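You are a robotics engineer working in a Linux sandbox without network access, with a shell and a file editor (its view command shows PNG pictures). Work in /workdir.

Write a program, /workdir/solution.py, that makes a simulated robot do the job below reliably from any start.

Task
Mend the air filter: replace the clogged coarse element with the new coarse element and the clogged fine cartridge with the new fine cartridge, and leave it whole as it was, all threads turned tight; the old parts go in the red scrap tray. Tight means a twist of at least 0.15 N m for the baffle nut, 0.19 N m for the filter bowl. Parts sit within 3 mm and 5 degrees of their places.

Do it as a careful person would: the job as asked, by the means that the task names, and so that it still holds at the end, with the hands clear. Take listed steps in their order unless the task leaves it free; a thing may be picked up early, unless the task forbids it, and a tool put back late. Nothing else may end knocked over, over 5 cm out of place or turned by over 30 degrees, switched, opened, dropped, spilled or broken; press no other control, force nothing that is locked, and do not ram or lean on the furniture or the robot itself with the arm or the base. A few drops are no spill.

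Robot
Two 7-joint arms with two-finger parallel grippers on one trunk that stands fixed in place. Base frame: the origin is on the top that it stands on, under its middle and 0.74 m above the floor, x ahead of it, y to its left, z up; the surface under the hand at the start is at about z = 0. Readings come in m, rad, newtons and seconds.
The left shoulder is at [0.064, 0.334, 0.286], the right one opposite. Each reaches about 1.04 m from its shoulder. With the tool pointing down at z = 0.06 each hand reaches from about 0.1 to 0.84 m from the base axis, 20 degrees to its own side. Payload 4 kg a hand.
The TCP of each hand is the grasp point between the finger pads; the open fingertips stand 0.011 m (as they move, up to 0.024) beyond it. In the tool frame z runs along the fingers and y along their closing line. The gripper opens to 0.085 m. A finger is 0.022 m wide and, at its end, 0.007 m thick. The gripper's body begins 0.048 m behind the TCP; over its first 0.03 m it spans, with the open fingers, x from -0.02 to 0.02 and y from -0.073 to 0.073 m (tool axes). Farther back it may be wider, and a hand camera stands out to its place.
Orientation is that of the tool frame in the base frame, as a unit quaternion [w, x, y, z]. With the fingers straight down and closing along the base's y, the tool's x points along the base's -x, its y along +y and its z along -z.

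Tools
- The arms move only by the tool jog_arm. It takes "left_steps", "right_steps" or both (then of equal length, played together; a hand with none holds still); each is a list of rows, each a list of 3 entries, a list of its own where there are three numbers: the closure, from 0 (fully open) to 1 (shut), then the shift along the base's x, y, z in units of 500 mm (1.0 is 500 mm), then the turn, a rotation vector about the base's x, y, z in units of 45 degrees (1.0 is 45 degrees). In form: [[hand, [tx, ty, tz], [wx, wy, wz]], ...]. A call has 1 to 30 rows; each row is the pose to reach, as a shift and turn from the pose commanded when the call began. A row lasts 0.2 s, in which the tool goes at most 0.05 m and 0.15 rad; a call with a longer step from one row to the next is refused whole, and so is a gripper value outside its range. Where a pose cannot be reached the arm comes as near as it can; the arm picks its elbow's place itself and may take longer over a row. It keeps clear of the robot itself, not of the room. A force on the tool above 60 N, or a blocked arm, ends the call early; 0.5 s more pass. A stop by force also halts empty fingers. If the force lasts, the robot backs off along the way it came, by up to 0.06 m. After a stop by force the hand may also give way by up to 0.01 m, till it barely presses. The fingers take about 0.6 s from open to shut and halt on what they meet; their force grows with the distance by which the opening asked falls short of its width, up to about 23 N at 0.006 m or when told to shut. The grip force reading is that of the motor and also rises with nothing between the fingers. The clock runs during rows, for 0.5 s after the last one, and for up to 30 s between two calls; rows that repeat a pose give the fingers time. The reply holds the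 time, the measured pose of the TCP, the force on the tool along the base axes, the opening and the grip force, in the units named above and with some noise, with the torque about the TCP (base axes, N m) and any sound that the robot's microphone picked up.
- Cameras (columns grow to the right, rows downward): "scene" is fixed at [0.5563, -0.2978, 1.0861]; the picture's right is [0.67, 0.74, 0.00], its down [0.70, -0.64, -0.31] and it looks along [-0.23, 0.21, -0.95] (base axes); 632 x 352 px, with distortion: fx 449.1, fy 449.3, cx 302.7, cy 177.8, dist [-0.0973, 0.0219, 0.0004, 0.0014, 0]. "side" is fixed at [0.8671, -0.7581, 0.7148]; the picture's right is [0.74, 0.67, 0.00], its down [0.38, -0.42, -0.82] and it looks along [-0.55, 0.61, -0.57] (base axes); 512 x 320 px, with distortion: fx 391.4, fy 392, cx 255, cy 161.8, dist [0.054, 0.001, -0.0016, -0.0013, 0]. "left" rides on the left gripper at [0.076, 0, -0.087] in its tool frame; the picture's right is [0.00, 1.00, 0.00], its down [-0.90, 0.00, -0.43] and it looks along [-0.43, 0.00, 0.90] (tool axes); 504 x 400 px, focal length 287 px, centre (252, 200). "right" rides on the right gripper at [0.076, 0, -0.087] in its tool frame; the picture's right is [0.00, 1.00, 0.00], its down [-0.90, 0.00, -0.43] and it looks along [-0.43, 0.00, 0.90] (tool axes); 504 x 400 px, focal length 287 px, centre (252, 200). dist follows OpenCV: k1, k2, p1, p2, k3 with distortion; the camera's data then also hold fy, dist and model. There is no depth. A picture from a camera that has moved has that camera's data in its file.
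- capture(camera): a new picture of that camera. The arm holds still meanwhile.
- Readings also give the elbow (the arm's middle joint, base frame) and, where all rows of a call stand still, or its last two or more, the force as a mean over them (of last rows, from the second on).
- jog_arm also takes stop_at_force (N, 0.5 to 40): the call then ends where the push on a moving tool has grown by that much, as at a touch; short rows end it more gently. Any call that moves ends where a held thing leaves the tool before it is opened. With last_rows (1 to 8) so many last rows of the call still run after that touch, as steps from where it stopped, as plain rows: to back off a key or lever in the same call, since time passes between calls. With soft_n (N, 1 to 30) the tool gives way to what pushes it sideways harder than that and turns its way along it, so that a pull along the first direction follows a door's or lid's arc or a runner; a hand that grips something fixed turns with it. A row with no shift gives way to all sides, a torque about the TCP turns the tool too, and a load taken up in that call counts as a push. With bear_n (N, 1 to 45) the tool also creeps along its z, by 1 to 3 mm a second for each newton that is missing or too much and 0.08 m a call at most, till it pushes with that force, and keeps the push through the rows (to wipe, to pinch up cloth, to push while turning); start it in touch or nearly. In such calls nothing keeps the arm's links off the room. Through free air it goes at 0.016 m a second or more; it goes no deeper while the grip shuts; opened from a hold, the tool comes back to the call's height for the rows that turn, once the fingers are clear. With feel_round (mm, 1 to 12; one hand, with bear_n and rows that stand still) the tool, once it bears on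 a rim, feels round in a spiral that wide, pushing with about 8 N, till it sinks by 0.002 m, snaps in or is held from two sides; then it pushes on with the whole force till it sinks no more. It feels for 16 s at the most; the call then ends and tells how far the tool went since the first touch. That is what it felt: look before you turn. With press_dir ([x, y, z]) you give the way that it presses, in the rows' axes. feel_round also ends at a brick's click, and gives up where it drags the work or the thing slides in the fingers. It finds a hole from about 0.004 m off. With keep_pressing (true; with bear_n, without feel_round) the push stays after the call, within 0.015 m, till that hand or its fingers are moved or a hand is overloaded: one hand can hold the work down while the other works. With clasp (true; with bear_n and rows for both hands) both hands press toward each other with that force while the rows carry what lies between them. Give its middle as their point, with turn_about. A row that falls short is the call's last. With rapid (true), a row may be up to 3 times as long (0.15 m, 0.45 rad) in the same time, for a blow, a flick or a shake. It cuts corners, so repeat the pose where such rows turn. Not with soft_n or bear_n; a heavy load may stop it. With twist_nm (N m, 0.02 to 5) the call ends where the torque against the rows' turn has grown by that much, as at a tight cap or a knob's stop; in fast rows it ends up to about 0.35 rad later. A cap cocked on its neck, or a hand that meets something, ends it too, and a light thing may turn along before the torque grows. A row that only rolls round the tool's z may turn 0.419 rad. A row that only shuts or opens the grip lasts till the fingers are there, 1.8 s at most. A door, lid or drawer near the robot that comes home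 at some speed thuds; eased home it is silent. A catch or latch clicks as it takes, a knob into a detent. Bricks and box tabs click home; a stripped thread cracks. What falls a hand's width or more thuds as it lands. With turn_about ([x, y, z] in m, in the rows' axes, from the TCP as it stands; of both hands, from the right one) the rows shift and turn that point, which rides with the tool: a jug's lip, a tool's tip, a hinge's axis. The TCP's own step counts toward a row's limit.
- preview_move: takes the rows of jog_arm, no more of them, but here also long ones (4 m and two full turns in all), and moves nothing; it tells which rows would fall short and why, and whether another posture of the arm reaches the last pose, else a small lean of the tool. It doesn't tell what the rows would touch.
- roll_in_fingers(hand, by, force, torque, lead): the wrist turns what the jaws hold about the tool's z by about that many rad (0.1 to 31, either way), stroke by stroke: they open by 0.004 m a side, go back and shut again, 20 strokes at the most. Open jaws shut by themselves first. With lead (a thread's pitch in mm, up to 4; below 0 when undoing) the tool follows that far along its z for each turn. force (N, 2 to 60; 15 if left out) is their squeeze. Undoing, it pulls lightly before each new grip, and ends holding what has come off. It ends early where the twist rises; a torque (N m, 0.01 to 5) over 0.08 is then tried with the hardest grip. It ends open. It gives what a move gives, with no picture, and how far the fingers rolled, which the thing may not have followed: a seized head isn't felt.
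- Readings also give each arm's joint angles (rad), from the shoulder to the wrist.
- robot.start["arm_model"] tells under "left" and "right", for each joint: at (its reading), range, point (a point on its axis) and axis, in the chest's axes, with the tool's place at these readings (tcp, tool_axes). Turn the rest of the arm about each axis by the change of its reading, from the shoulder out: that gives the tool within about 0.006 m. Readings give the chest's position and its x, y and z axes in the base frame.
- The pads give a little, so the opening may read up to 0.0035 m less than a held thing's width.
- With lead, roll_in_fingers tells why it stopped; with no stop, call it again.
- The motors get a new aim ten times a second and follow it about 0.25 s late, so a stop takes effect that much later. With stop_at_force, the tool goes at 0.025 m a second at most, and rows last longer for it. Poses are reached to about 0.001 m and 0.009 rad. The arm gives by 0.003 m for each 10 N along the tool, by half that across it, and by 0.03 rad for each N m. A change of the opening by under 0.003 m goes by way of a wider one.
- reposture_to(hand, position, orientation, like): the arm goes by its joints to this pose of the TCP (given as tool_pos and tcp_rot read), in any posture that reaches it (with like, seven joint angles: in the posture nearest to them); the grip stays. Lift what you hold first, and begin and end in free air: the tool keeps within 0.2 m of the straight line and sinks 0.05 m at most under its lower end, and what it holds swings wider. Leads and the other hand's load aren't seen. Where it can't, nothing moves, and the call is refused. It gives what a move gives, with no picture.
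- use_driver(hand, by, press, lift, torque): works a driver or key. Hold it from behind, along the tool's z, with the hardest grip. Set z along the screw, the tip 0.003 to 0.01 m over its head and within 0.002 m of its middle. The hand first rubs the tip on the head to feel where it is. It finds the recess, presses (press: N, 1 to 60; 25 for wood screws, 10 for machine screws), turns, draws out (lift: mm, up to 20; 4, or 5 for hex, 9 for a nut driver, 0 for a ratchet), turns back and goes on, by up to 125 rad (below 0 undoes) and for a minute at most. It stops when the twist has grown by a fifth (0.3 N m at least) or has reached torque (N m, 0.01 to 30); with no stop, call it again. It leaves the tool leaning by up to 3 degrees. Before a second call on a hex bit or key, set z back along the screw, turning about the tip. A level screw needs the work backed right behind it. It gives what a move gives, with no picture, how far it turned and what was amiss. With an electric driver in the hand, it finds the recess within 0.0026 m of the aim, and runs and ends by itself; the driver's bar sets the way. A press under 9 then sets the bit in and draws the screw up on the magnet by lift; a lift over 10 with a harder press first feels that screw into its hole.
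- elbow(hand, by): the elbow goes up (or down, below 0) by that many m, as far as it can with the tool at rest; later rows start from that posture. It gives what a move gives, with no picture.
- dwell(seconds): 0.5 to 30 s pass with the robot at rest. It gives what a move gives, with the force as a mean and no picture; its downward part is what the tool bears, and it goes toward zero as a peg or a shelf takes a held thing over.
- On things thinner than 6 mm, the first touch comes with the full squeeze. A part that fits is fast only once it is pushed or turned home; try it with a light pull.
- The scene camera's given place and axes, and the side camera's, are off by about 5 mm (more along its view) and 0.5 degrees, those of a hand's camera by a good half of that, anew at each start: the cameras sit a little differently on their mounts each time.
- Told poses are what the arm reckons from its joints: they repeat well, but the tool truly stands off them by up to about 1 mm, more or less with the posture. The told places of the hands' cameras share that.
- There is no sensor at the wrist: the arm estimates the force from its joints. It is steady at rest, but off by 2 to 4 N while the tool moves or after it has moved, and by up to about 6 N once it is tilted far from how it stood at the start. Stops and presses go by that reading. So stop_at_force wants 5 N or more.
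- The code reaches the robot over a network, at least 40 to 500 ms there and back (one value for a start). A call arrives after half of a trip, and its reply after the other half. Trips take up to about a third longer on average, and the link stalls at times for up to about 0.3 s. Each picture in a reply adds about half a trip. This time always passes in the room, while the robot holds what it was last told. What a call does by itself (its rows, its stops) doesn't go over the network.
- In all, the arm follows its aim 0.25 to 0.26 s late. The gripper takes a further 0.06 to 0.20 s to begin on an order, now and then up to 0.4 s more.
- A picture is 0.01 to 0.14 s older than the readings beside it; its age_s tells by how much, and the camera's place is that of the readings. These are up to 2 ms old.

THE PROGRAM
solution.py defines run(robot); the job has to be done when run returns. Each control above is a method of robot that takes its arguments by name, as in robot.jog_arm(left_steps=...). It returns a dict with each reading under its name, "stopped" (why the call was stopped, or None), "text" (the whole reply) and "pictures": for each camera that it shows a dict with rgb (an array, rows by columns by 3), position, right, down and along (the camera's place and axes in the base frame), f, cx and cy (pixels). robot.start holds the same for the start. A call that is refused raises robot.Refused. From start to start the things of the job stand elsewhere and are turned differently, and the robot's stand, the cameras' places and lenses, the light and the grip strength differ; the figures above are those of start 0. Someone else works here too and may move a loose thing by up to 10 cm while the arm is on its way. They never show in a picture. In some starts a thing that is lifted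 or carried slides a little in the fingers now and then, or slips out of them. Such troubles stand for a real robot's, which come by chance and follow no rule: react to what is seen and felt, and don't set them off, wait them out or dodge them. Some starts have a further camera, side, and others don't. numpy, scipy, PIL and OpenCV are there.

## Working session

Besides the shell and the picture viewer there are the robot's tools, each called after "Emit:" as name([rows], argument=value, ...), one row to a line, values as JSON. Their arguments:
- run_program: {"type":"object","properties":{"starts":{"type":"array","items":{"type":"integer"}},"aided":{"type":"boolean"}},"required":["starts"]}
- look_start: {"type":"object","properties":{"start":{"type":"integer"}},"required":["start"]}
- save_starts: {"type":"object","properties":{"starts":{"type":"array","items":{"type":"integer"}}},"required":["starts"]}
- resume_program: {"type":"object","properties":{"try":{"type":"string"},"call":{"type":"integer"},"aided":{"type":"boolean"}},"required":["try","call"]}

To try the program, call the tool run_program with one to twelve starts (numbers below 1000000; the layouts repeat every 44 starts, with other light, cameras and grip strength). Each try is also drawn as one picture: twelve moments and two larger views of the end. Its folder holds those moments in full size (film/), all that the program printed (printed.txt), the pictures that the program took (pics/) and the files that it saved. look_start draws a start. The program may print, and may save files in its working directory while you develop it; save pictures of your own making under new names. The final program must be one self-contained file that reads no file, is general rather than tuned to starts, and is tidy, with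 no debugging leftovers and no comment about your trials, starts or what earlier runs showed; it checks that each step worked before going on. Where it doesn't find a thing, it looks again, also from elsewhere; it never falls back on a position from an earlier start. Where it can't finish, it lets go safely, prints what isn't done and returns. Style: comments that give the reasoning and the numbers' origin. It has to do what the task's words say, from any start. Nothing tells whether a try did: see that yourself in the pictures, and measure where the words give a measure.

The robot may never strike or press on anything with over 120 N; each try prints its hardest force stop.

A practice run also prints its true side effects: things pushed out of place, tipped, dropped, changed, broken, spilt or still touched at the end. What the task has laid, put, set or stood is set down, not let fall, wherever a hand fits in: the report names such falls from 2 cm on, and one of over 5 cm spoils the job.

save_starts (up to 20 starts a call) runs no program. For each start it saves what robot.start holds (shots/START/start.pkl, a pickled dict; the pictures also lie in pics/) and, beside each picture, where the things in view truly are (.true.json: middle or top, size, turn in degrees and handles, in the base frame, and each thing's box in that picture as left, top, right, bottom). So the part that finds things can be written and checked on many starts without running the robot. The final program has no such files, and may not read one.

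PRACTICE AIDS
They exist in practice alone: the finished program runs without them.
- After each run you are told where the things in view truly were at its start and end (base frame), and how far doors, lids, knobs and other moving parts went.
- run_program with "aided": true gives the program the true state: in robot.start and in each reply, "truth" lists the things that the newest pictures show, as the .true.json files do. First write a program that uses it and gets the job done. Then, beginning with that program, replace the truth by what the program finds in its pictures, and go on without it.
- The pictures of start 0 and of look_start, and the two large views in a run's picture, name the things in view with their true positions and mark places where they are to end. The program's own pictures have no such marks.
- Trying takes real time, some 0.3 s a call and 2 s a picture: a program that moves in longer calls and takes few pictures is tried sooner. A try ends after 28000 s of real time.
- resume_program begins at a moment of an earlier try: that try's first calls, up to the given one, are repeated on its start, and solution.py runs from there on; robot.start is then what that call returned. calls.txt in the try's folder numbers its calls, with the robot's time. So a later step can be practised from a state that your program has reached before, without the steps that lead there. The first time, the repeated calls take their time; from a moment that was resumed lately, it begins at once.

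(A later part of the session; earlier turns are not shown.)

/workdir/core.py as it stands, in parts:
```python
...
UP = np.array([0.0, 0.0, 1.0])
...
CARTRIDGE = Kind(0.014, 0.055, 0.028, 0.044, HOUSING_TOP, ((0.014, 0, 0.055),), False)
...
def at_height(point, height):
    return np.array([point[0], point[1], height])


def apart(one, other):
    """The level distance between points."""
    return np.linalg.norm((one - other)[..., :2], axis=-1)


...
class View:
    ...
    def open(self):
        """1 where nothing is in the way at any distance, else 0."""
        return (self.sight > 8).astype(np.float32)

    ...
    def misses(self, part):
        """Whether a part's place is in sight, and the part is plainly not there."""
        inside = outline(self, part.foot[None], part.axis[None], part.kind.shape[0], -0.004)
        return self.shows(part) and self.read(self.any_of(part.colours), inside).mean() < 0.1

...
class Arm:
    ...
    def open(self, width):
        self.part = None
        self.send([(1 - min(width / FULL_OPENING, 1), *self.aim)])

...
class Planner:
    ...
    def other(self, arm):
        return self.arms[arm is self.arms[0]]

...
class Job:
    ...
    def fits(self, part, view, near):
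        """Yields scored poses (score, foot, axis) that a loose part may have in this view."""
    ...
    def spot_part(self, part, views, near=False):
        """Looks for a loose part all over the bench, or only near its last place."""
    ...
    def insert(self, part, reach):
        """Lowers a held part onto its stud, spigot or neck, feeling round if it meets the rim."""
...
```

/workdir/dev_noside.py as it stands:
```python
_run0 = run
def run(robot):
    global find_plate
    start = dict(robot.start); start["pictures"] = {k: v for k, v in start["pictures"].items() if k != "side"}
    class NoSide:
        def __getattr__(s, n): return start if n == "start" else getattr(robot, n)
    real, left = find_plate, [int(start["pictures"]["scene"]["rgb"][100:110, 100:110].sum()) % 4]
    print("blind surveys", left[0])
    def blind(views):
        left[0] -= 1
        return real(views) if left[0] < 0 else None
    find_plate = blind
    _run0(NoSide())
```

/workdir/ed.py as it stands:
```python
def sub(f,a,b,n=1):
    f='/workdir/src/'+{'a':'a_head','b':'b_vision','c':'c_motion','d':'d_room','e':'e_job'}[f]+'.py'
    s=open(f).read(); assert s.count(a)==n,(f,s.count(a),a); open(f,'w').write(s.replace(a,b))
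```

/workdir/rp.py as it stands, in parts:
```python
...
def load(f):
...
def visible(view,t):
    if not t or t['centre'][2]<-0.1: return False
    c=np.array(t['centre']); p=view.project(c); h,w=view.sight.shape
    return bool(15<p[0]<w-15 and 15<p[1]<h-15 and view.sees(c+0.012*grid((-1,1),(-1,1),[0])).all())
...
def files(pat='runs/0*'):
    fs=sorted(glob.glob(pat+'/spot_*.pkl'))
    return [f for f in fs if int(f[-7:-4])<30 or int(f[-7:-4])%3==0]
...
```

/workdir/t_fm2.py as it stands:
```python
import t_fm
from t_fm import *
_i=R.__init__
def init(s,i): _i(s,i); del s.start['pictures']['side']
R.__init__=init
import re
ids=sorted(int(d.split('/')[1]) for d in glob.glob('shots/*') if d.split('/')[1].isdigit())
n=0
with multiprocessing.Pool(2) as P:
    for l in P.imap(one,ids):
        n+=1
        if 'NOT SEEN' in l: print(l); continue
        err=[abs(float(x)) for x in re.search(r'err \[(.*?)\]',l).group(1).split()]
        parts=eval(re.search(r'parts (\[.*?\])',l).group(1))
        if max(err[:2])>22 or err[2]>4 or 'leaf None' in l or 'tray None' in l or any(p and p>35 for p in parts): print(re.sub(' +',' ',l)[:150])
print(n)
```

View /workdir/v/m.png

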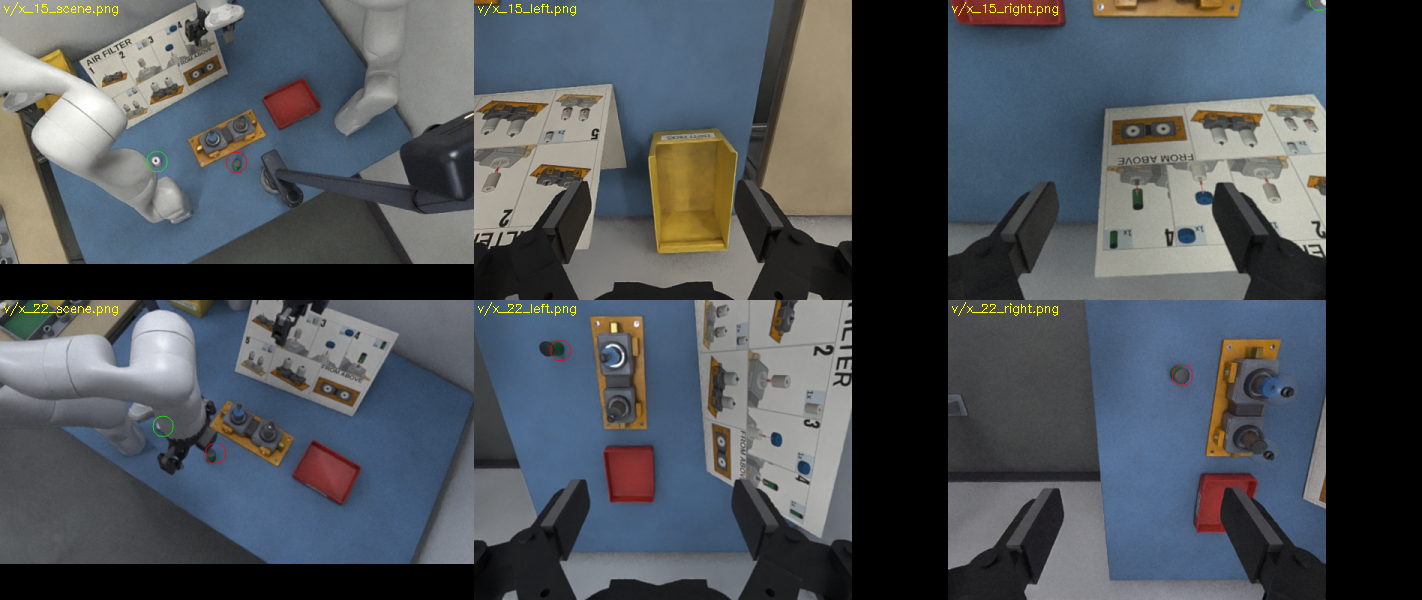

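```bash
cd /workdir && cat > t_cap.py <<'EOF'
from rp import *
import multiprocessing
def two(f):
    try:
        d=pickle.load(open(f,'rb'))
        if d['part'] not in('new cartridge','clogged cartridge') or d['camera'] not in ('left','right'): return None
        job,part,view,d,t=load(f)
    except Exception as e: return None
    if not visible(view,t): return None
    r=job.room; e=r.new_element; c=np.array(t['centre']); part.place='lost'
    e.place='bench'; e.foot=at_height(c,0); e.axis=UP; e.misses.clear(); e.fallen=False
    fs=[x for x in job.fits(e,view,True) if apart(x[1]+x[2]*0.017,c)<0.04]
    return round(float(max([x[0] for x in fs],default=0)),2),t.get('tilt'),d['part'][:3],f
if __name__=='__main__':
    fs=files(); print(len(fs))
    with multiprocessing.Pool(2) as P: res=[r for r in P.map(two,fs[::2]) if r]
    print(len(res),sorted(res,key=lambda r:-r[0])[:8])
EOF
time python t_cap.py
```

```text
1741
43 [(0.68, 0, 'clo', 'runs/051_start2208/spot_005.pkl'), (0.66, 0, 'clo', 'runs/050_start2208/spot_005.pkl'), (0.65, 55, 'clo', 'runs/053_start2248/spot_001.pkl'), (0.64, 0, 'clo', 'runs/050_start2202/spot_005.pkl'), (0.62, 0, 'clo', 'runs/051_start2200/spot_007.pkl'), (0.61, 0, 'clo', 'runs/050_start2200/spot_014.pkl'), (0.61, 0, 'clo', 'runs/050_start2201/spot_007.pkl'), (0.6, 0, 'clo', 'runs/050_start2208/spot_011.pkl')]
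real	0m4.562s
user	0m5.598s
sys	0m1.046s
```

```bash
cd /workdir && sed -i 's/fs\[::2\]/fs/; s/print(len(res),sorted.*/print(len(res)); [print(k,sorted([r[:2] for r in res if r[2]==k],key=lambda r:-r[0])[:40]) for k in ("new","clo")]/' t_cap.py && python t_cap.py; sed -n '/def hide_lookalikes/,/def note_bin/p' src/d_room.py
```

```text
1741
85
new [(0.4, 0), (0.38, 0), (0.34, 90), (0.25, 90), (0.2, 0), (0.18, 89), (0.18, 89), (0.18, 89), (0.18, 90), (0.18, 90), (0.18, 90), (0.18, 90)]
clo [(0.68, 0), (0.66, 0), (0.65, 55), (0.64, 0), (0.62, 0), (0.62, 0), (0.61, 0), (0.61, 0), (0.6, 0), (0.59, 0), (0.59, 180), (0.58, 90), (0.58, 0), (0.58, 180), (0.55, 0), (0.54, 0), (0.53, 0), (0.53, 0), (0.53, 55), (0.51, 90), (0.49, 0), (0.47, 0), (0.47, 0), (0.46, 180), (0.45, 0), (0.44, 90), (0.43, 0), (0.43, 0), (0.41, 0), (0.35, 0), (0.35, 0), (0.34, 90), (0.34, 0), (0.34, 89), (0.33, 90), (0.31, 90), (0.3, 90), (0.29, 90), (0.28, 90), (0.26, 0)]
    def hide_lookalikes(self, view, part):
        """Hides what could be taken for this part, and marks the pixels of what it can rest on."""
        def covered(pose, size):
            return view.hull(placed(pose, grid((-1, 1), (-1, 1), (0, 1)) * size)[0])

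        for other in self.parts:
            if (other is not part and other.place in ("filter", "bench", "tray")
                    and set(other.colours) & set(part.colours)):
                balls = part_balls(other.kind, other.foot, other.axis)[:, :3]
                view.hide(view.hull(balls + 0.4 * (balls - other.middle)))
        housings = covered(self.plate, HOUSINGS)
        # Corners of the plate and the bin, and the bin's label, pass for parts; these come last.
        lures = (self.plate, PLATE, ["brown"]), (self.bin, BIN, ["brown", "white"])
        for pose, size, colours in lures:
            if pose is not None and part.colours[0] in colours and not part.elusive:
                view.hide(covered(pose, size + 0.006) - housings)
        # Bits of the grey housings would pass for a white or a dark part, but not for the others.
        vivid = part.colours[0] not in ("white", "dark")
        return np.maximum(view.any_of(("bench", "red", "orange")), vivid * housings)

    def note_bin(self, view):
```

```bash
cd /workdir && python - <<'EOF'
import sys; sys.path.insert(0,'/workdir')
from ed import sub
sub('d','''            if (other is not part and other.place in ("filter", "bench", "tray")
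                    and set(other.colours) & set(part.colours)):
''','''            alike = (set(other.colours) & set(part.colours)
                     or (other.kind is CARTRIDGE and "white" in part.colours))      # by its cap
            if alike and other is not part and other.place in ("filter", "bench", "tray"):
''')
sub('e','''        for part in (room.new_element, room.new_cartridge):
            self.spot_part(''','''        for part in (room.new_cartridge, room.new_element):     # green is the surer colour
            self.spot_part(''')
sub('e','''        for part in (room.new_element, room.new_cartridge):
            if part.place == "lost":''','''        for part in (room.new_cartridge, room.new_element):
            if part.place == "lost":''')
EOF
./build.sh dev_log.py dev_noside.py; awk 'length>100' core.py; python t_fm2.py
```

```text
2419 solution.py
15 (15) err [6. 1. 1.] rr cost [1.5, 1.5] parts [407, 4] leaf [-0.09 0.2 0.06] bin [-0.45 0.39] 1.00 tray [0.26 0. ] ext [-0.6 -0.32 0.6 0.52]
22 (22) err [-6. -2. 0.] rr cost [1.5, 1.5] parts [600, 4] leaf [0.05 0.19 0.15] bin None 0.20 tray [0.26 0. ] ext [-0.59 -0.32 0.6 0.53]
11104 (16) err [-6. -5. 1.] ll cost [5.1, 1.4] parts [14, 10] leaf [-0.13 0.19 -0.12] bin [-0.45 0.41] 0.57 tray None ext [-0.6 -0.32 0.59 0.52]
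12352 (32) err [-14. 6. -0.] ll cost [1.4, 1.7] parts [13, 16] leaf [-0.03 0.24 -0.39] bin [-0.46 0.42] 0.68 tray None ext [-0.6 -0.31 0.59 0.55]
101
```

Emit:
run_program(starts=[15,22,11104,12352,12326,13211,12323,13220])

```text
start 15: the program ran to its end; ended at 793 s after 272 calls; force stops 0; side effects: none; picture: runs/063_start15/film.png
truly, at the start (base frame, m): new coarse element middle [0.229, 0.331, 0.017], turned 14.0 degrees; new fine cartridge middle [0.097, 0.096, 0.028], turned -141.0 degrees; baffle nut middle [0.2, 0.132, 0.102], turned -90.0 degrees; filter bowl middle [0.2, 0.132, 0.109], turned -90.0 degrees; filter bowl middle [0.2, 0.028, 0.109], turned -90.0 degrees; clogged coarse element middle [0.2, 0.132, 0.079], turned -90.0 degrees; clogged fine cartridge middle [0.2, 0.028, 0.09], turned -90.0 degrees; red scrap tray top [0.205, -0.18, 0.004], turned -90.0 degrees; filter leaflet middle [0.499, 0.182, 0.133], turned -86.0 degrees; parts bin middle [0.6, 0.54, 0.063], turned -87.0 degrees; red scrap tray middle [0.205, -0.18, 0.018], turned -90.0 degrees
truly, at the end (base frame, m): new coarse element middle [0.201, 0.132, 0.079], turned 14.0 degrees; new fine cartridge middle [0.2, 0.028, 0.09], turned -166.0 degrees; baffle nut middle [0.2, 0.132, 0.102], turned -7.0 degrees; filter bowl middle [0.2, 0.132, 0.109], turned 92.0 degrees; filter bowl middle [0.2, 0.028, 0.109], turned 55.0 degrees; clogged coarse element middle [0.222, -0.141, 0.021], turned 180.0 degrees; clogged fine cartridge middle [0.2, -0.205, 0.032], turned -146.0 degrees; red scrap tray top [0.205, -0.18, 0.004], turned -90.0 degrees; filter leaflet middle [0.499, 0.182, 0.133], turned -86.0 degrees; red scrap tray middle [0.205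, -0.18, 0.018], turned -90.0 degrees
blind surveys 3
Setback: the coarse filter's bowl slipped out of the fingers
Both inserts are replaced, all threads are tight, the old parts are scrapped.
t 793 calls 272

start 22: the program ran to its end; ended at 778 s after 282 calls; force stops 0; side effects: none; picture: runs/063_start22/film.png
truly, at the start (base frame, m): new coarse element middle [0.118, -0.24, 0.017], turned -98.0 degrees; new fine cartridge middle [0.306, -0.238, 0.028], turned 155.0 degrees; baffle nut middle [0.318, -0.1, 0.102], turned 0.0 degrees; filter bowl middle [0.318, -0.1, 0.109], turned 0.0 degrees; filter bowl middle [0.422, -0.1, 0.109], turned 0.0 degrees; clogged coarse element middle [0.318, -0.1, 0.079], turned 0.0 degrees; clogged fine cartridge middle [0.422, -0.1, 0.09], turned 0.0 degrees; red scrap tray top [0.63, -0.095, 0.004], turned 0.0 degrees; filter leaflet middle [0.402, 0.186, 0.133], turned 8.0 degrees
truly, at the end (base frame, m): new coarse element middle [0.318, -0.101, 0.079], turned -93.0 degrees; new fine cartridge middle [0.422, -0.101, 0.09], turned 154.0 degrees; baffle nut middle [0.318, -0.1, 0.102], turned 3.0 degrees; filter bowl middle [0.318, -0.1, 0.109], turned 92.0 degrees; filter bowl middle [0.422, -0.1, 0.109], turned 78.0 degrees; clogged coarse element middle [0.614, -0.097, 0.021], turned -11.0 degrees; clogged fine cartridge middle [0.671, -0.098, 0.032], turned -67.0 degrees; red scrap tray top [0.63, -0.095, 0.004], turned 0.0 degrees; filter leaflet middle [0.402, 0.186, 0.133], turned 8.0 degrees; red scrap tray middle [0.63, -0.095, 0.018], turned 0.0 degrees
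blind surveys 2
Both inserts are replaced, all threads are tight, the old parts are scrapped.
t 778 calls 282

start 11104: the program ran to its end; ended at 891 s after 286 calls; force stops 0; side effects: none; picture: runs/063_start11104/film.png
truly, at the start (base frame, m): new coarse element middle [0.259, -0.229, 0.017], turned 135.0 degrees; new fine cartridge middle [0.262, -0.388, 0.028], turned -74.0 degrees; baffle nut middle [0.15, -0.232, 0.102], turned 90.0 degrees; filter bowl middle [0.15, -0.232, 0.109], turned 90.0 degrees; filter bowl middle [0.15, -0.128, 0.109], turned 90.0 degrees; clogged coarse element middle [0.15, -0.232, 0.079], turned 90.0 degrees; clogged fine cartridge middle [0.15, -0.128, 0.09], turned 90.0 degrees; red scrap tray top [0.145, 0.08, 0.004], turned 90.0 degrees
truly, at the end (base frame, m): new coarse element middle [0.151, -0.232, 0.079], turned 126.0 degrees; new fine cartridge middle [0.15, -0.128, 0.09], turned -66.0 degrees; baffle nut middle [0.15, -0.232, 0.102], turned -126.0 degrees; filter bowl middle [0.15, -0.232, 0.109], turned 161.0 degrees; filter bowl middle [0.15, -0.128, 0.109], turned 105.0 degrees; clogged coarse element middle [0.143, 0.062, 0.021], turned 45.0 degrees; clogged fine cartridge middle [0.146, 0.101, 0.032], turned 56.0 degrees; red scrap tray top [0.145, 0.08, 0.004], turned 90.0 degrees; filter leaflet middle [-0.13, -0.298, 0.133], turned 83.0 degrees; parts bin middle [-0.25, -0.64, 0.063], turned 93.0 degrees; red scrap tray middle [0.145, 0.08, 0.018], turned 90.0 degrees
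blind surveys 3
Both inserts are replaced, all threads are tight, the old parts are scrapped.
t 891 calls 286

start 12352: the program ran to its end; ended at 775 s after 267 calls; force stops 0; side effects: none; picture: runs/063_start12352/film.png
truly, at the start (base frame, m): new coarse element middle [0.16, 0.034, 0.017], turned 121.0 degrees; new fine cartridge middle [0.304, -0.192, 0.028], turned 167.0 degrees; baffle nut middle [0.2, -0.118, 0.102], turned -90.0 degrees; filter bowl middle [0.2, -0.118, 0.109], turned -90.0 degrees; filter bowl middle [0.2, -0.222, 0.109], turned -90.0 degrees; clogged coarse element middle [0.2, -0.118, 0.079], turned -90.0 degrees; clogged fine cartridge middle [0.2, -0.222, 0.09], turned -90.0 degrees; red scrap tray top [0.205, -0.43, 0.004], turned -90.0 degrees; filter leaflet middle [0.516, -0.168, 0.133], turned -111.0 degrees; red scrap tray middle [0.205, -0.43, 0.018], turned -90.0 degrees
truly, at the end (base frame, m): new coarse element middle [0.199, -0.118, 0.079], turned 146.0 degrees; new fine cartridge middle [0.2, -0.222, 0.09], turned 157.0 degrees; baffle nut middle [0.2, -0.118, 0.102], turned 1.0 degrees; filter bowl middle [0.2, -0.118, 0.109], turned 23.0 degrees; filter bowl middle [0.2, -0.222, 0.109], turned 39.0 degrees; clogged coarse element middle [0.209, -0.368, 0.021], turned -146.0 degrees; clogged fine cartridge middle [0.208, -0.418, 0.032], turned -147.0 degrees; red scrap tray top [0.205, -0.431, 0.004], turned -90.0 degrees; filter leaflet middle [0.516, -0.168, 0.133], turned -111.0 degrees; red scrap tray middle [0.205, -0.431, 0.018], turned -90.0 degrees
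blind surveys 1
Both inserts are replaced, all threads are tight, the old parts are scrapped.
t 775 calls 267

start 12326: the program ran to its end; ended at 864 s after 282 calls; force stops 0; side effects: none; picture: runs/063_start12326/film.png
truly, at the start (base frame, m): new coarse element middle [0.196, 0.358, 0.017], turned 126.0 degrees; new fine cartridge middle [0.166, 0.246, 0.028], turned 106.0 degrees; baffle nut middle [0.15, 0.132, 0.102], turned -90.0 degrees; filter bowl middle [0.15, 0.132, 0.109], turned -90.0 degrees; filter bowl middle [0.15, 0.028, 0.109], turned -90.0 degrees; clogged coarse element middle [0.15, 0.132, 0.079], turned -90.0 degrees; clogged fine cartridge middle [0.15, 0.028, 0.09], turned -90.0 degrees; red scrap tray top [0.155, -0.18, 0.004], turned -90.0 degrees; filter leaflet middle [0.456, 0.124, 0.133], turned -82.0 degrees; parts bin middle [0.55, 0.54, 0.063], turned -87.0 degrees; red scrap tray middle [0.155, -0.18, 0.018], turned -90.0 degrees
truly, at the end (base frame, m): new coarse element middle [0.15, 0.133, 0.079], turned -178.0 degrees; new fine cartridge middle [0.151, 0.028, 0.09], turned -175.0 degrees; baffle nut middle [0.15, 0.132, 0.102], turned -120.0 degrees; filter bowl middle [0.15, 0.132, 0.109], turned 52.0 degrees; filter bowl middle [0.15, 0.028, 0.109], turned 93.0 degrees; clogged coarse element middle [0.151, -0.162, 0.021], turned -148.0 degrees; clogged fine cartridge middle [0.153, -0.131, 0.032], turned -113.0 degrees; red scrap tray top [0.155, -0.18, 0.004], turned -90.0 degrees; filter leaflet middle [0.456, 0.124, 0.133], turned -82.0 degrees; red scrap tray middle [0.155, -0.18, 0.018], turned -90.0 degrees
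blind surveys 3
Both inserts are replaced, all threads are tight, the old parts are scrapped.
t 864 calls 282

start 13211: the program ran to its end; ended at 808 s after 280 calls; force stops 0; side effects: none; picture: runs/063_start13211/film.png
truly, at the start (base frame, m): new coarse element middle [0.497, -0.24, 0.017], turned 164.0 degrees; new fine cartridge middle [0.111, -0.045, 0.028], turned -153.0 degrees; baffle nut middle [0.318, -0.1, 0.102], turned 0.0 degrees; filter bowl middle [0.318, -0.1, 0.109], turned 0.0 degrees; filter bowl middle [0.422, -0.1, 0.109], turned 0.0 degrees; clogged coarse element middle [0.318, -0.1, 0.079], turned 0.0 degrees; clogged fine cartridge middle [0.422, -0.1, 0.09], turned 0.0 degrees; red scrap tray top [0.63, -0.095, 0.004], turned 0.0 degrees; filter leaflet middle [0.442, 0.173, 0.133], turned 16.0 degrees
truly, at the end (base frame, m): new coarse element middle [0.318, -0.099, 0.079], turned -142.0 degrees; new fine cartridge middle [0.422, -0.1, 0.09], turned -120.0 degrees; baffle nut middle [0.318, -0.1, 0.102], turned -29.0 degrees; filter bowl middle [0.318, -0.1, 0.109], turned -7.0 degrees; filter bowl middle [0.422, -0.1, 0.109], turned 149.0 degrees; clogged coarse element middle [0.607, -0.097, 0.021], turned -11.0 degrees; clogged fine cartridge middle [0.665, -0.094, 0.032], turned -90.0 degrees; red scrap tray top [0.63, -0.095, 0.004], turned 0.0 degrees; filter leaflet middle [0.442, 0.173, 0.133], turned 16.0 degrees; red scrap tray middle [0.63, -0.095, 0.018], turned 0.0 degrees
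blind surveys 2
Both inserts are replaced, all threads are tight, the old parts are scrapped.
t 808 calls 280

start 12323: the program ran to its end; ended at 798 s after 296 calls; force stops 0; side effects: none; picture: runs/063_start12323/film.png
truly, at the start (base frame, m): new coarse element middle [0.284, 0.215, 0.017], turned 7.0 degrees; new fine cartridge middle [0.196, 0.144, 0.028], turned -71.0 degrees; baffle nut middle [0.2, -0.018, 0.102], turned -90.0 degrees; filter bowl middle [0.2, -0.018, 0.109], turned -90.0 degrees; filter bowl middle [0.2, -0.122, 0.109], turned -90.0 degrees; clogged coarse element middle [0.2, -0.018, 0.079], turned -90.0 degrees; clogged fine cartridge middle [0.2, -0.122, 0.09], turned -90.0 degrees; red scrap tray top [0.205, -0.33, 0.004], turned -90.0 degrees; filter leaflet middle [0.489, -0.104, 0.133], turned -103.0 degrees; red scrap tray middle [0.205, -0.33, 0.018], turned -90.0 degrees; parts bin middle [0.6, 0.39, 0.063], turned -87.0 degrees
truly, at the end (base frame, m): new coarse element middle [0.199, -0.017, 0.079], turned -107.0 degrees; new fine cartridge middle [0.2, -0.122, 0.09], turned -134.0 degrees; baffle nut middle [0.2, -0.018, 0.102], turned -174.0 degrees; filter bowl middle [0.2, -0.018, 0.109], turned 1.0 degrees; filter bowl middle [0.2, -0.122, 0.109], turned 97.0 degrees; clogged coarse element middle [0.209, -0.313, 0.021], turned -90.0 degrees; clogged fine cartridge middle [0.204, -0.354, 0.032], turned -146.0 degrees; red scrap tray top [0.205, -0.33, 0.004], turned -90.0 degrees; filter leaflet middle [0.489, -0.104, 0.133], turned -103.0 degrees; red scrap tray middle [0.205, -0.33, 0.018], turned -90.0 degrees
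blind surveys 0
Both inserts are replaced, all threads are tight, the old parts are scrapped.
t 798 calls 296

start 13220: the program ran to its end; ended at 883 s after 307 calls; force stops 0; side effects: none; picture: runs/063_start13220/film.png
truly, at the start (base frame, m): new coarse element middle [0.12, -0.072, 0.017], turned 119.0 degrees; new fine cartridge middle [0.346, -0.211, 0.028], turned 169.0 degrees; baffle nut middle [0.318, -0.1, 0.102], turned 0.0 degrees; filter bowl middle [0.318, -0.1, 0.109], turned 0.0 degrees; filter bowl middle [0.422, -0.1, 0.109], turned 0.0 degrees; clogged coarse element middle [0.318, -0.1, 0.079], turned 0.0 degrees; clogged fine cartridge middle [0.422, -0.1, 0.09], turned 0.0 degrees; red scrap tray top [0.63, -0.095, 0.004], turned 0.0 degrees; filter leaflet middle [0.321, 0.125, 0.133], turned 0.0 degrees
truly, at the end (base frame, m): new coarse element middle [0.319, -0.1, 0.079], turned 164.0 degrees; new fine cartridge middle [0.422, -0.1, 0.09], turned -157.0 degrees; baffle nut middle [0.318, -0.1, 0.102], turned 14.0 degrees; filter bowl middle [0.318, -0.1, 0.109], turned -8.0 degrees; filter bowl middle [0.422, -0.1, 0.109], turned 29.0 degrees; clogged coarse element middle [0.62, -0.098, 0.021], turned -8.0 degrees; clogged fine cartridge middle [0.674, -0.089, 0.032], turned -63.0 degrees; red scrap tray top [0.641, -0.095, 0.004], turned 5.0 degrees; filter leaflet middle [0.321, 0.125, 0.133], turned 0.0 degrees; red scrap tray middle [0.641, -0.095, 0.018], turned 5.0 degrees
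blind surveys 1
Setback: the fine filter's bowl slipped out of the fingers
Both inserts are replaced, all threads are tight, the old parts are scrapped.
t 883 calls 307
```

```bash
cd /workdir && ls && cat build.sh && wc -l src/*.py && grep -n "under_leaflet\|hide_decoys\|hide_lookalikes" src/*.py
```

```text
build.sh
cam.py
cand_054.py
cand_059.py
cand_062.py
cases.txt
core.py
core_m2.py
ctx.sh
dev_bowl.py
dev_collect.py
dev_drop.py
dev_drop2.py
dev_flip.py
dev_log.py
dev_margin.py
dev_noside.py
dev_plug.py
dev_prev.py
dev_res.py
dev_slide.py
dev_tray.py
dr.sh
ds.py
ed.py
f1.txt
f2.txt
fuzz.py
fuzz1.txt
fz
good_029.py
lay.py
lib0.py
ls_spot.py
m2a.txt
m_a.txt
m_b.txt
mastv.py
mastv2.py
mock.py
mock1.txt
mock2.py
mock2.txt
mock_after.txt
mock_before.txt
mos.py
ov.py
ov2.py
pic.py
pics
roll.py
rollv.py
rp.py
rp2.py
rp3.py
rp4.py
runs
rv.py
rv3.py
rv4.py
sh.sh
shots
solution.py
sp.sh
src
src_v1
src_v10
src_v2
src_v3
src_v4
src_v5
src_v6
src_v7
src_v8
src_v9
start0
stat.py
t1.py
t2.py
t_4020.py
t_bowl.py
t_box.py
t_cap.py
t_cls.py
t_col.py
t_crop.py
t_dbg.py
t_det.py
t_first.py
t_fm.py
t_fm2.py
t_head.py
t_leaf.py
t_map.py
t_margin.py
t_np.py
t_one.py
t_osc.py
t_p.py
t_part.py
t_pl.py
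t_pl2.py
t_route.py
t_scene.py
t_scr.py
t_scr2.py
t_scr3.py
t_show.py
t_sv.py
t_tray.py
t_tray2.py
t_un.py
t_way.py
t_wide.py
tidy1.py
tidy2.py
v
vis.py
#!/bin/bash
# build.sh [devfile]
cd /workdir; cat src/a_head.py src/b_vision.py src/c_motion.py src/d_room.py src/e_job.py > core.py; cp core.py solution.py
for f in "$@"; do cat $f >> solution.py; done
python -c "import ast;ast.parse(open('solution.py').read())"; wc -l solution.py
   324 src/a_head.py
   385 src/b_vision.py
   352 src/c_motion.py
   584 src/d_room.py
   702 src/e_job.py
  2347 total
src/d_room.py:56:    def under_leaflet(self, points):
src/d_room.py:93:    def hide_decoys(self, view):
src/d_room.py:103:    def hide_lookalikes(self, view, part):
src/e_job.py:41:        self.room.hide_decoys(view)
src/e_job.py:73:            room.hide_decoys(view)
src/e_job.py:94:        ground, fits = room.hide_lookalikes(view, part), []
src/e_job.py:110:                    or not room.on_bench(fit.middle) or room.under_leaflet(fit.anchors).any()):
```

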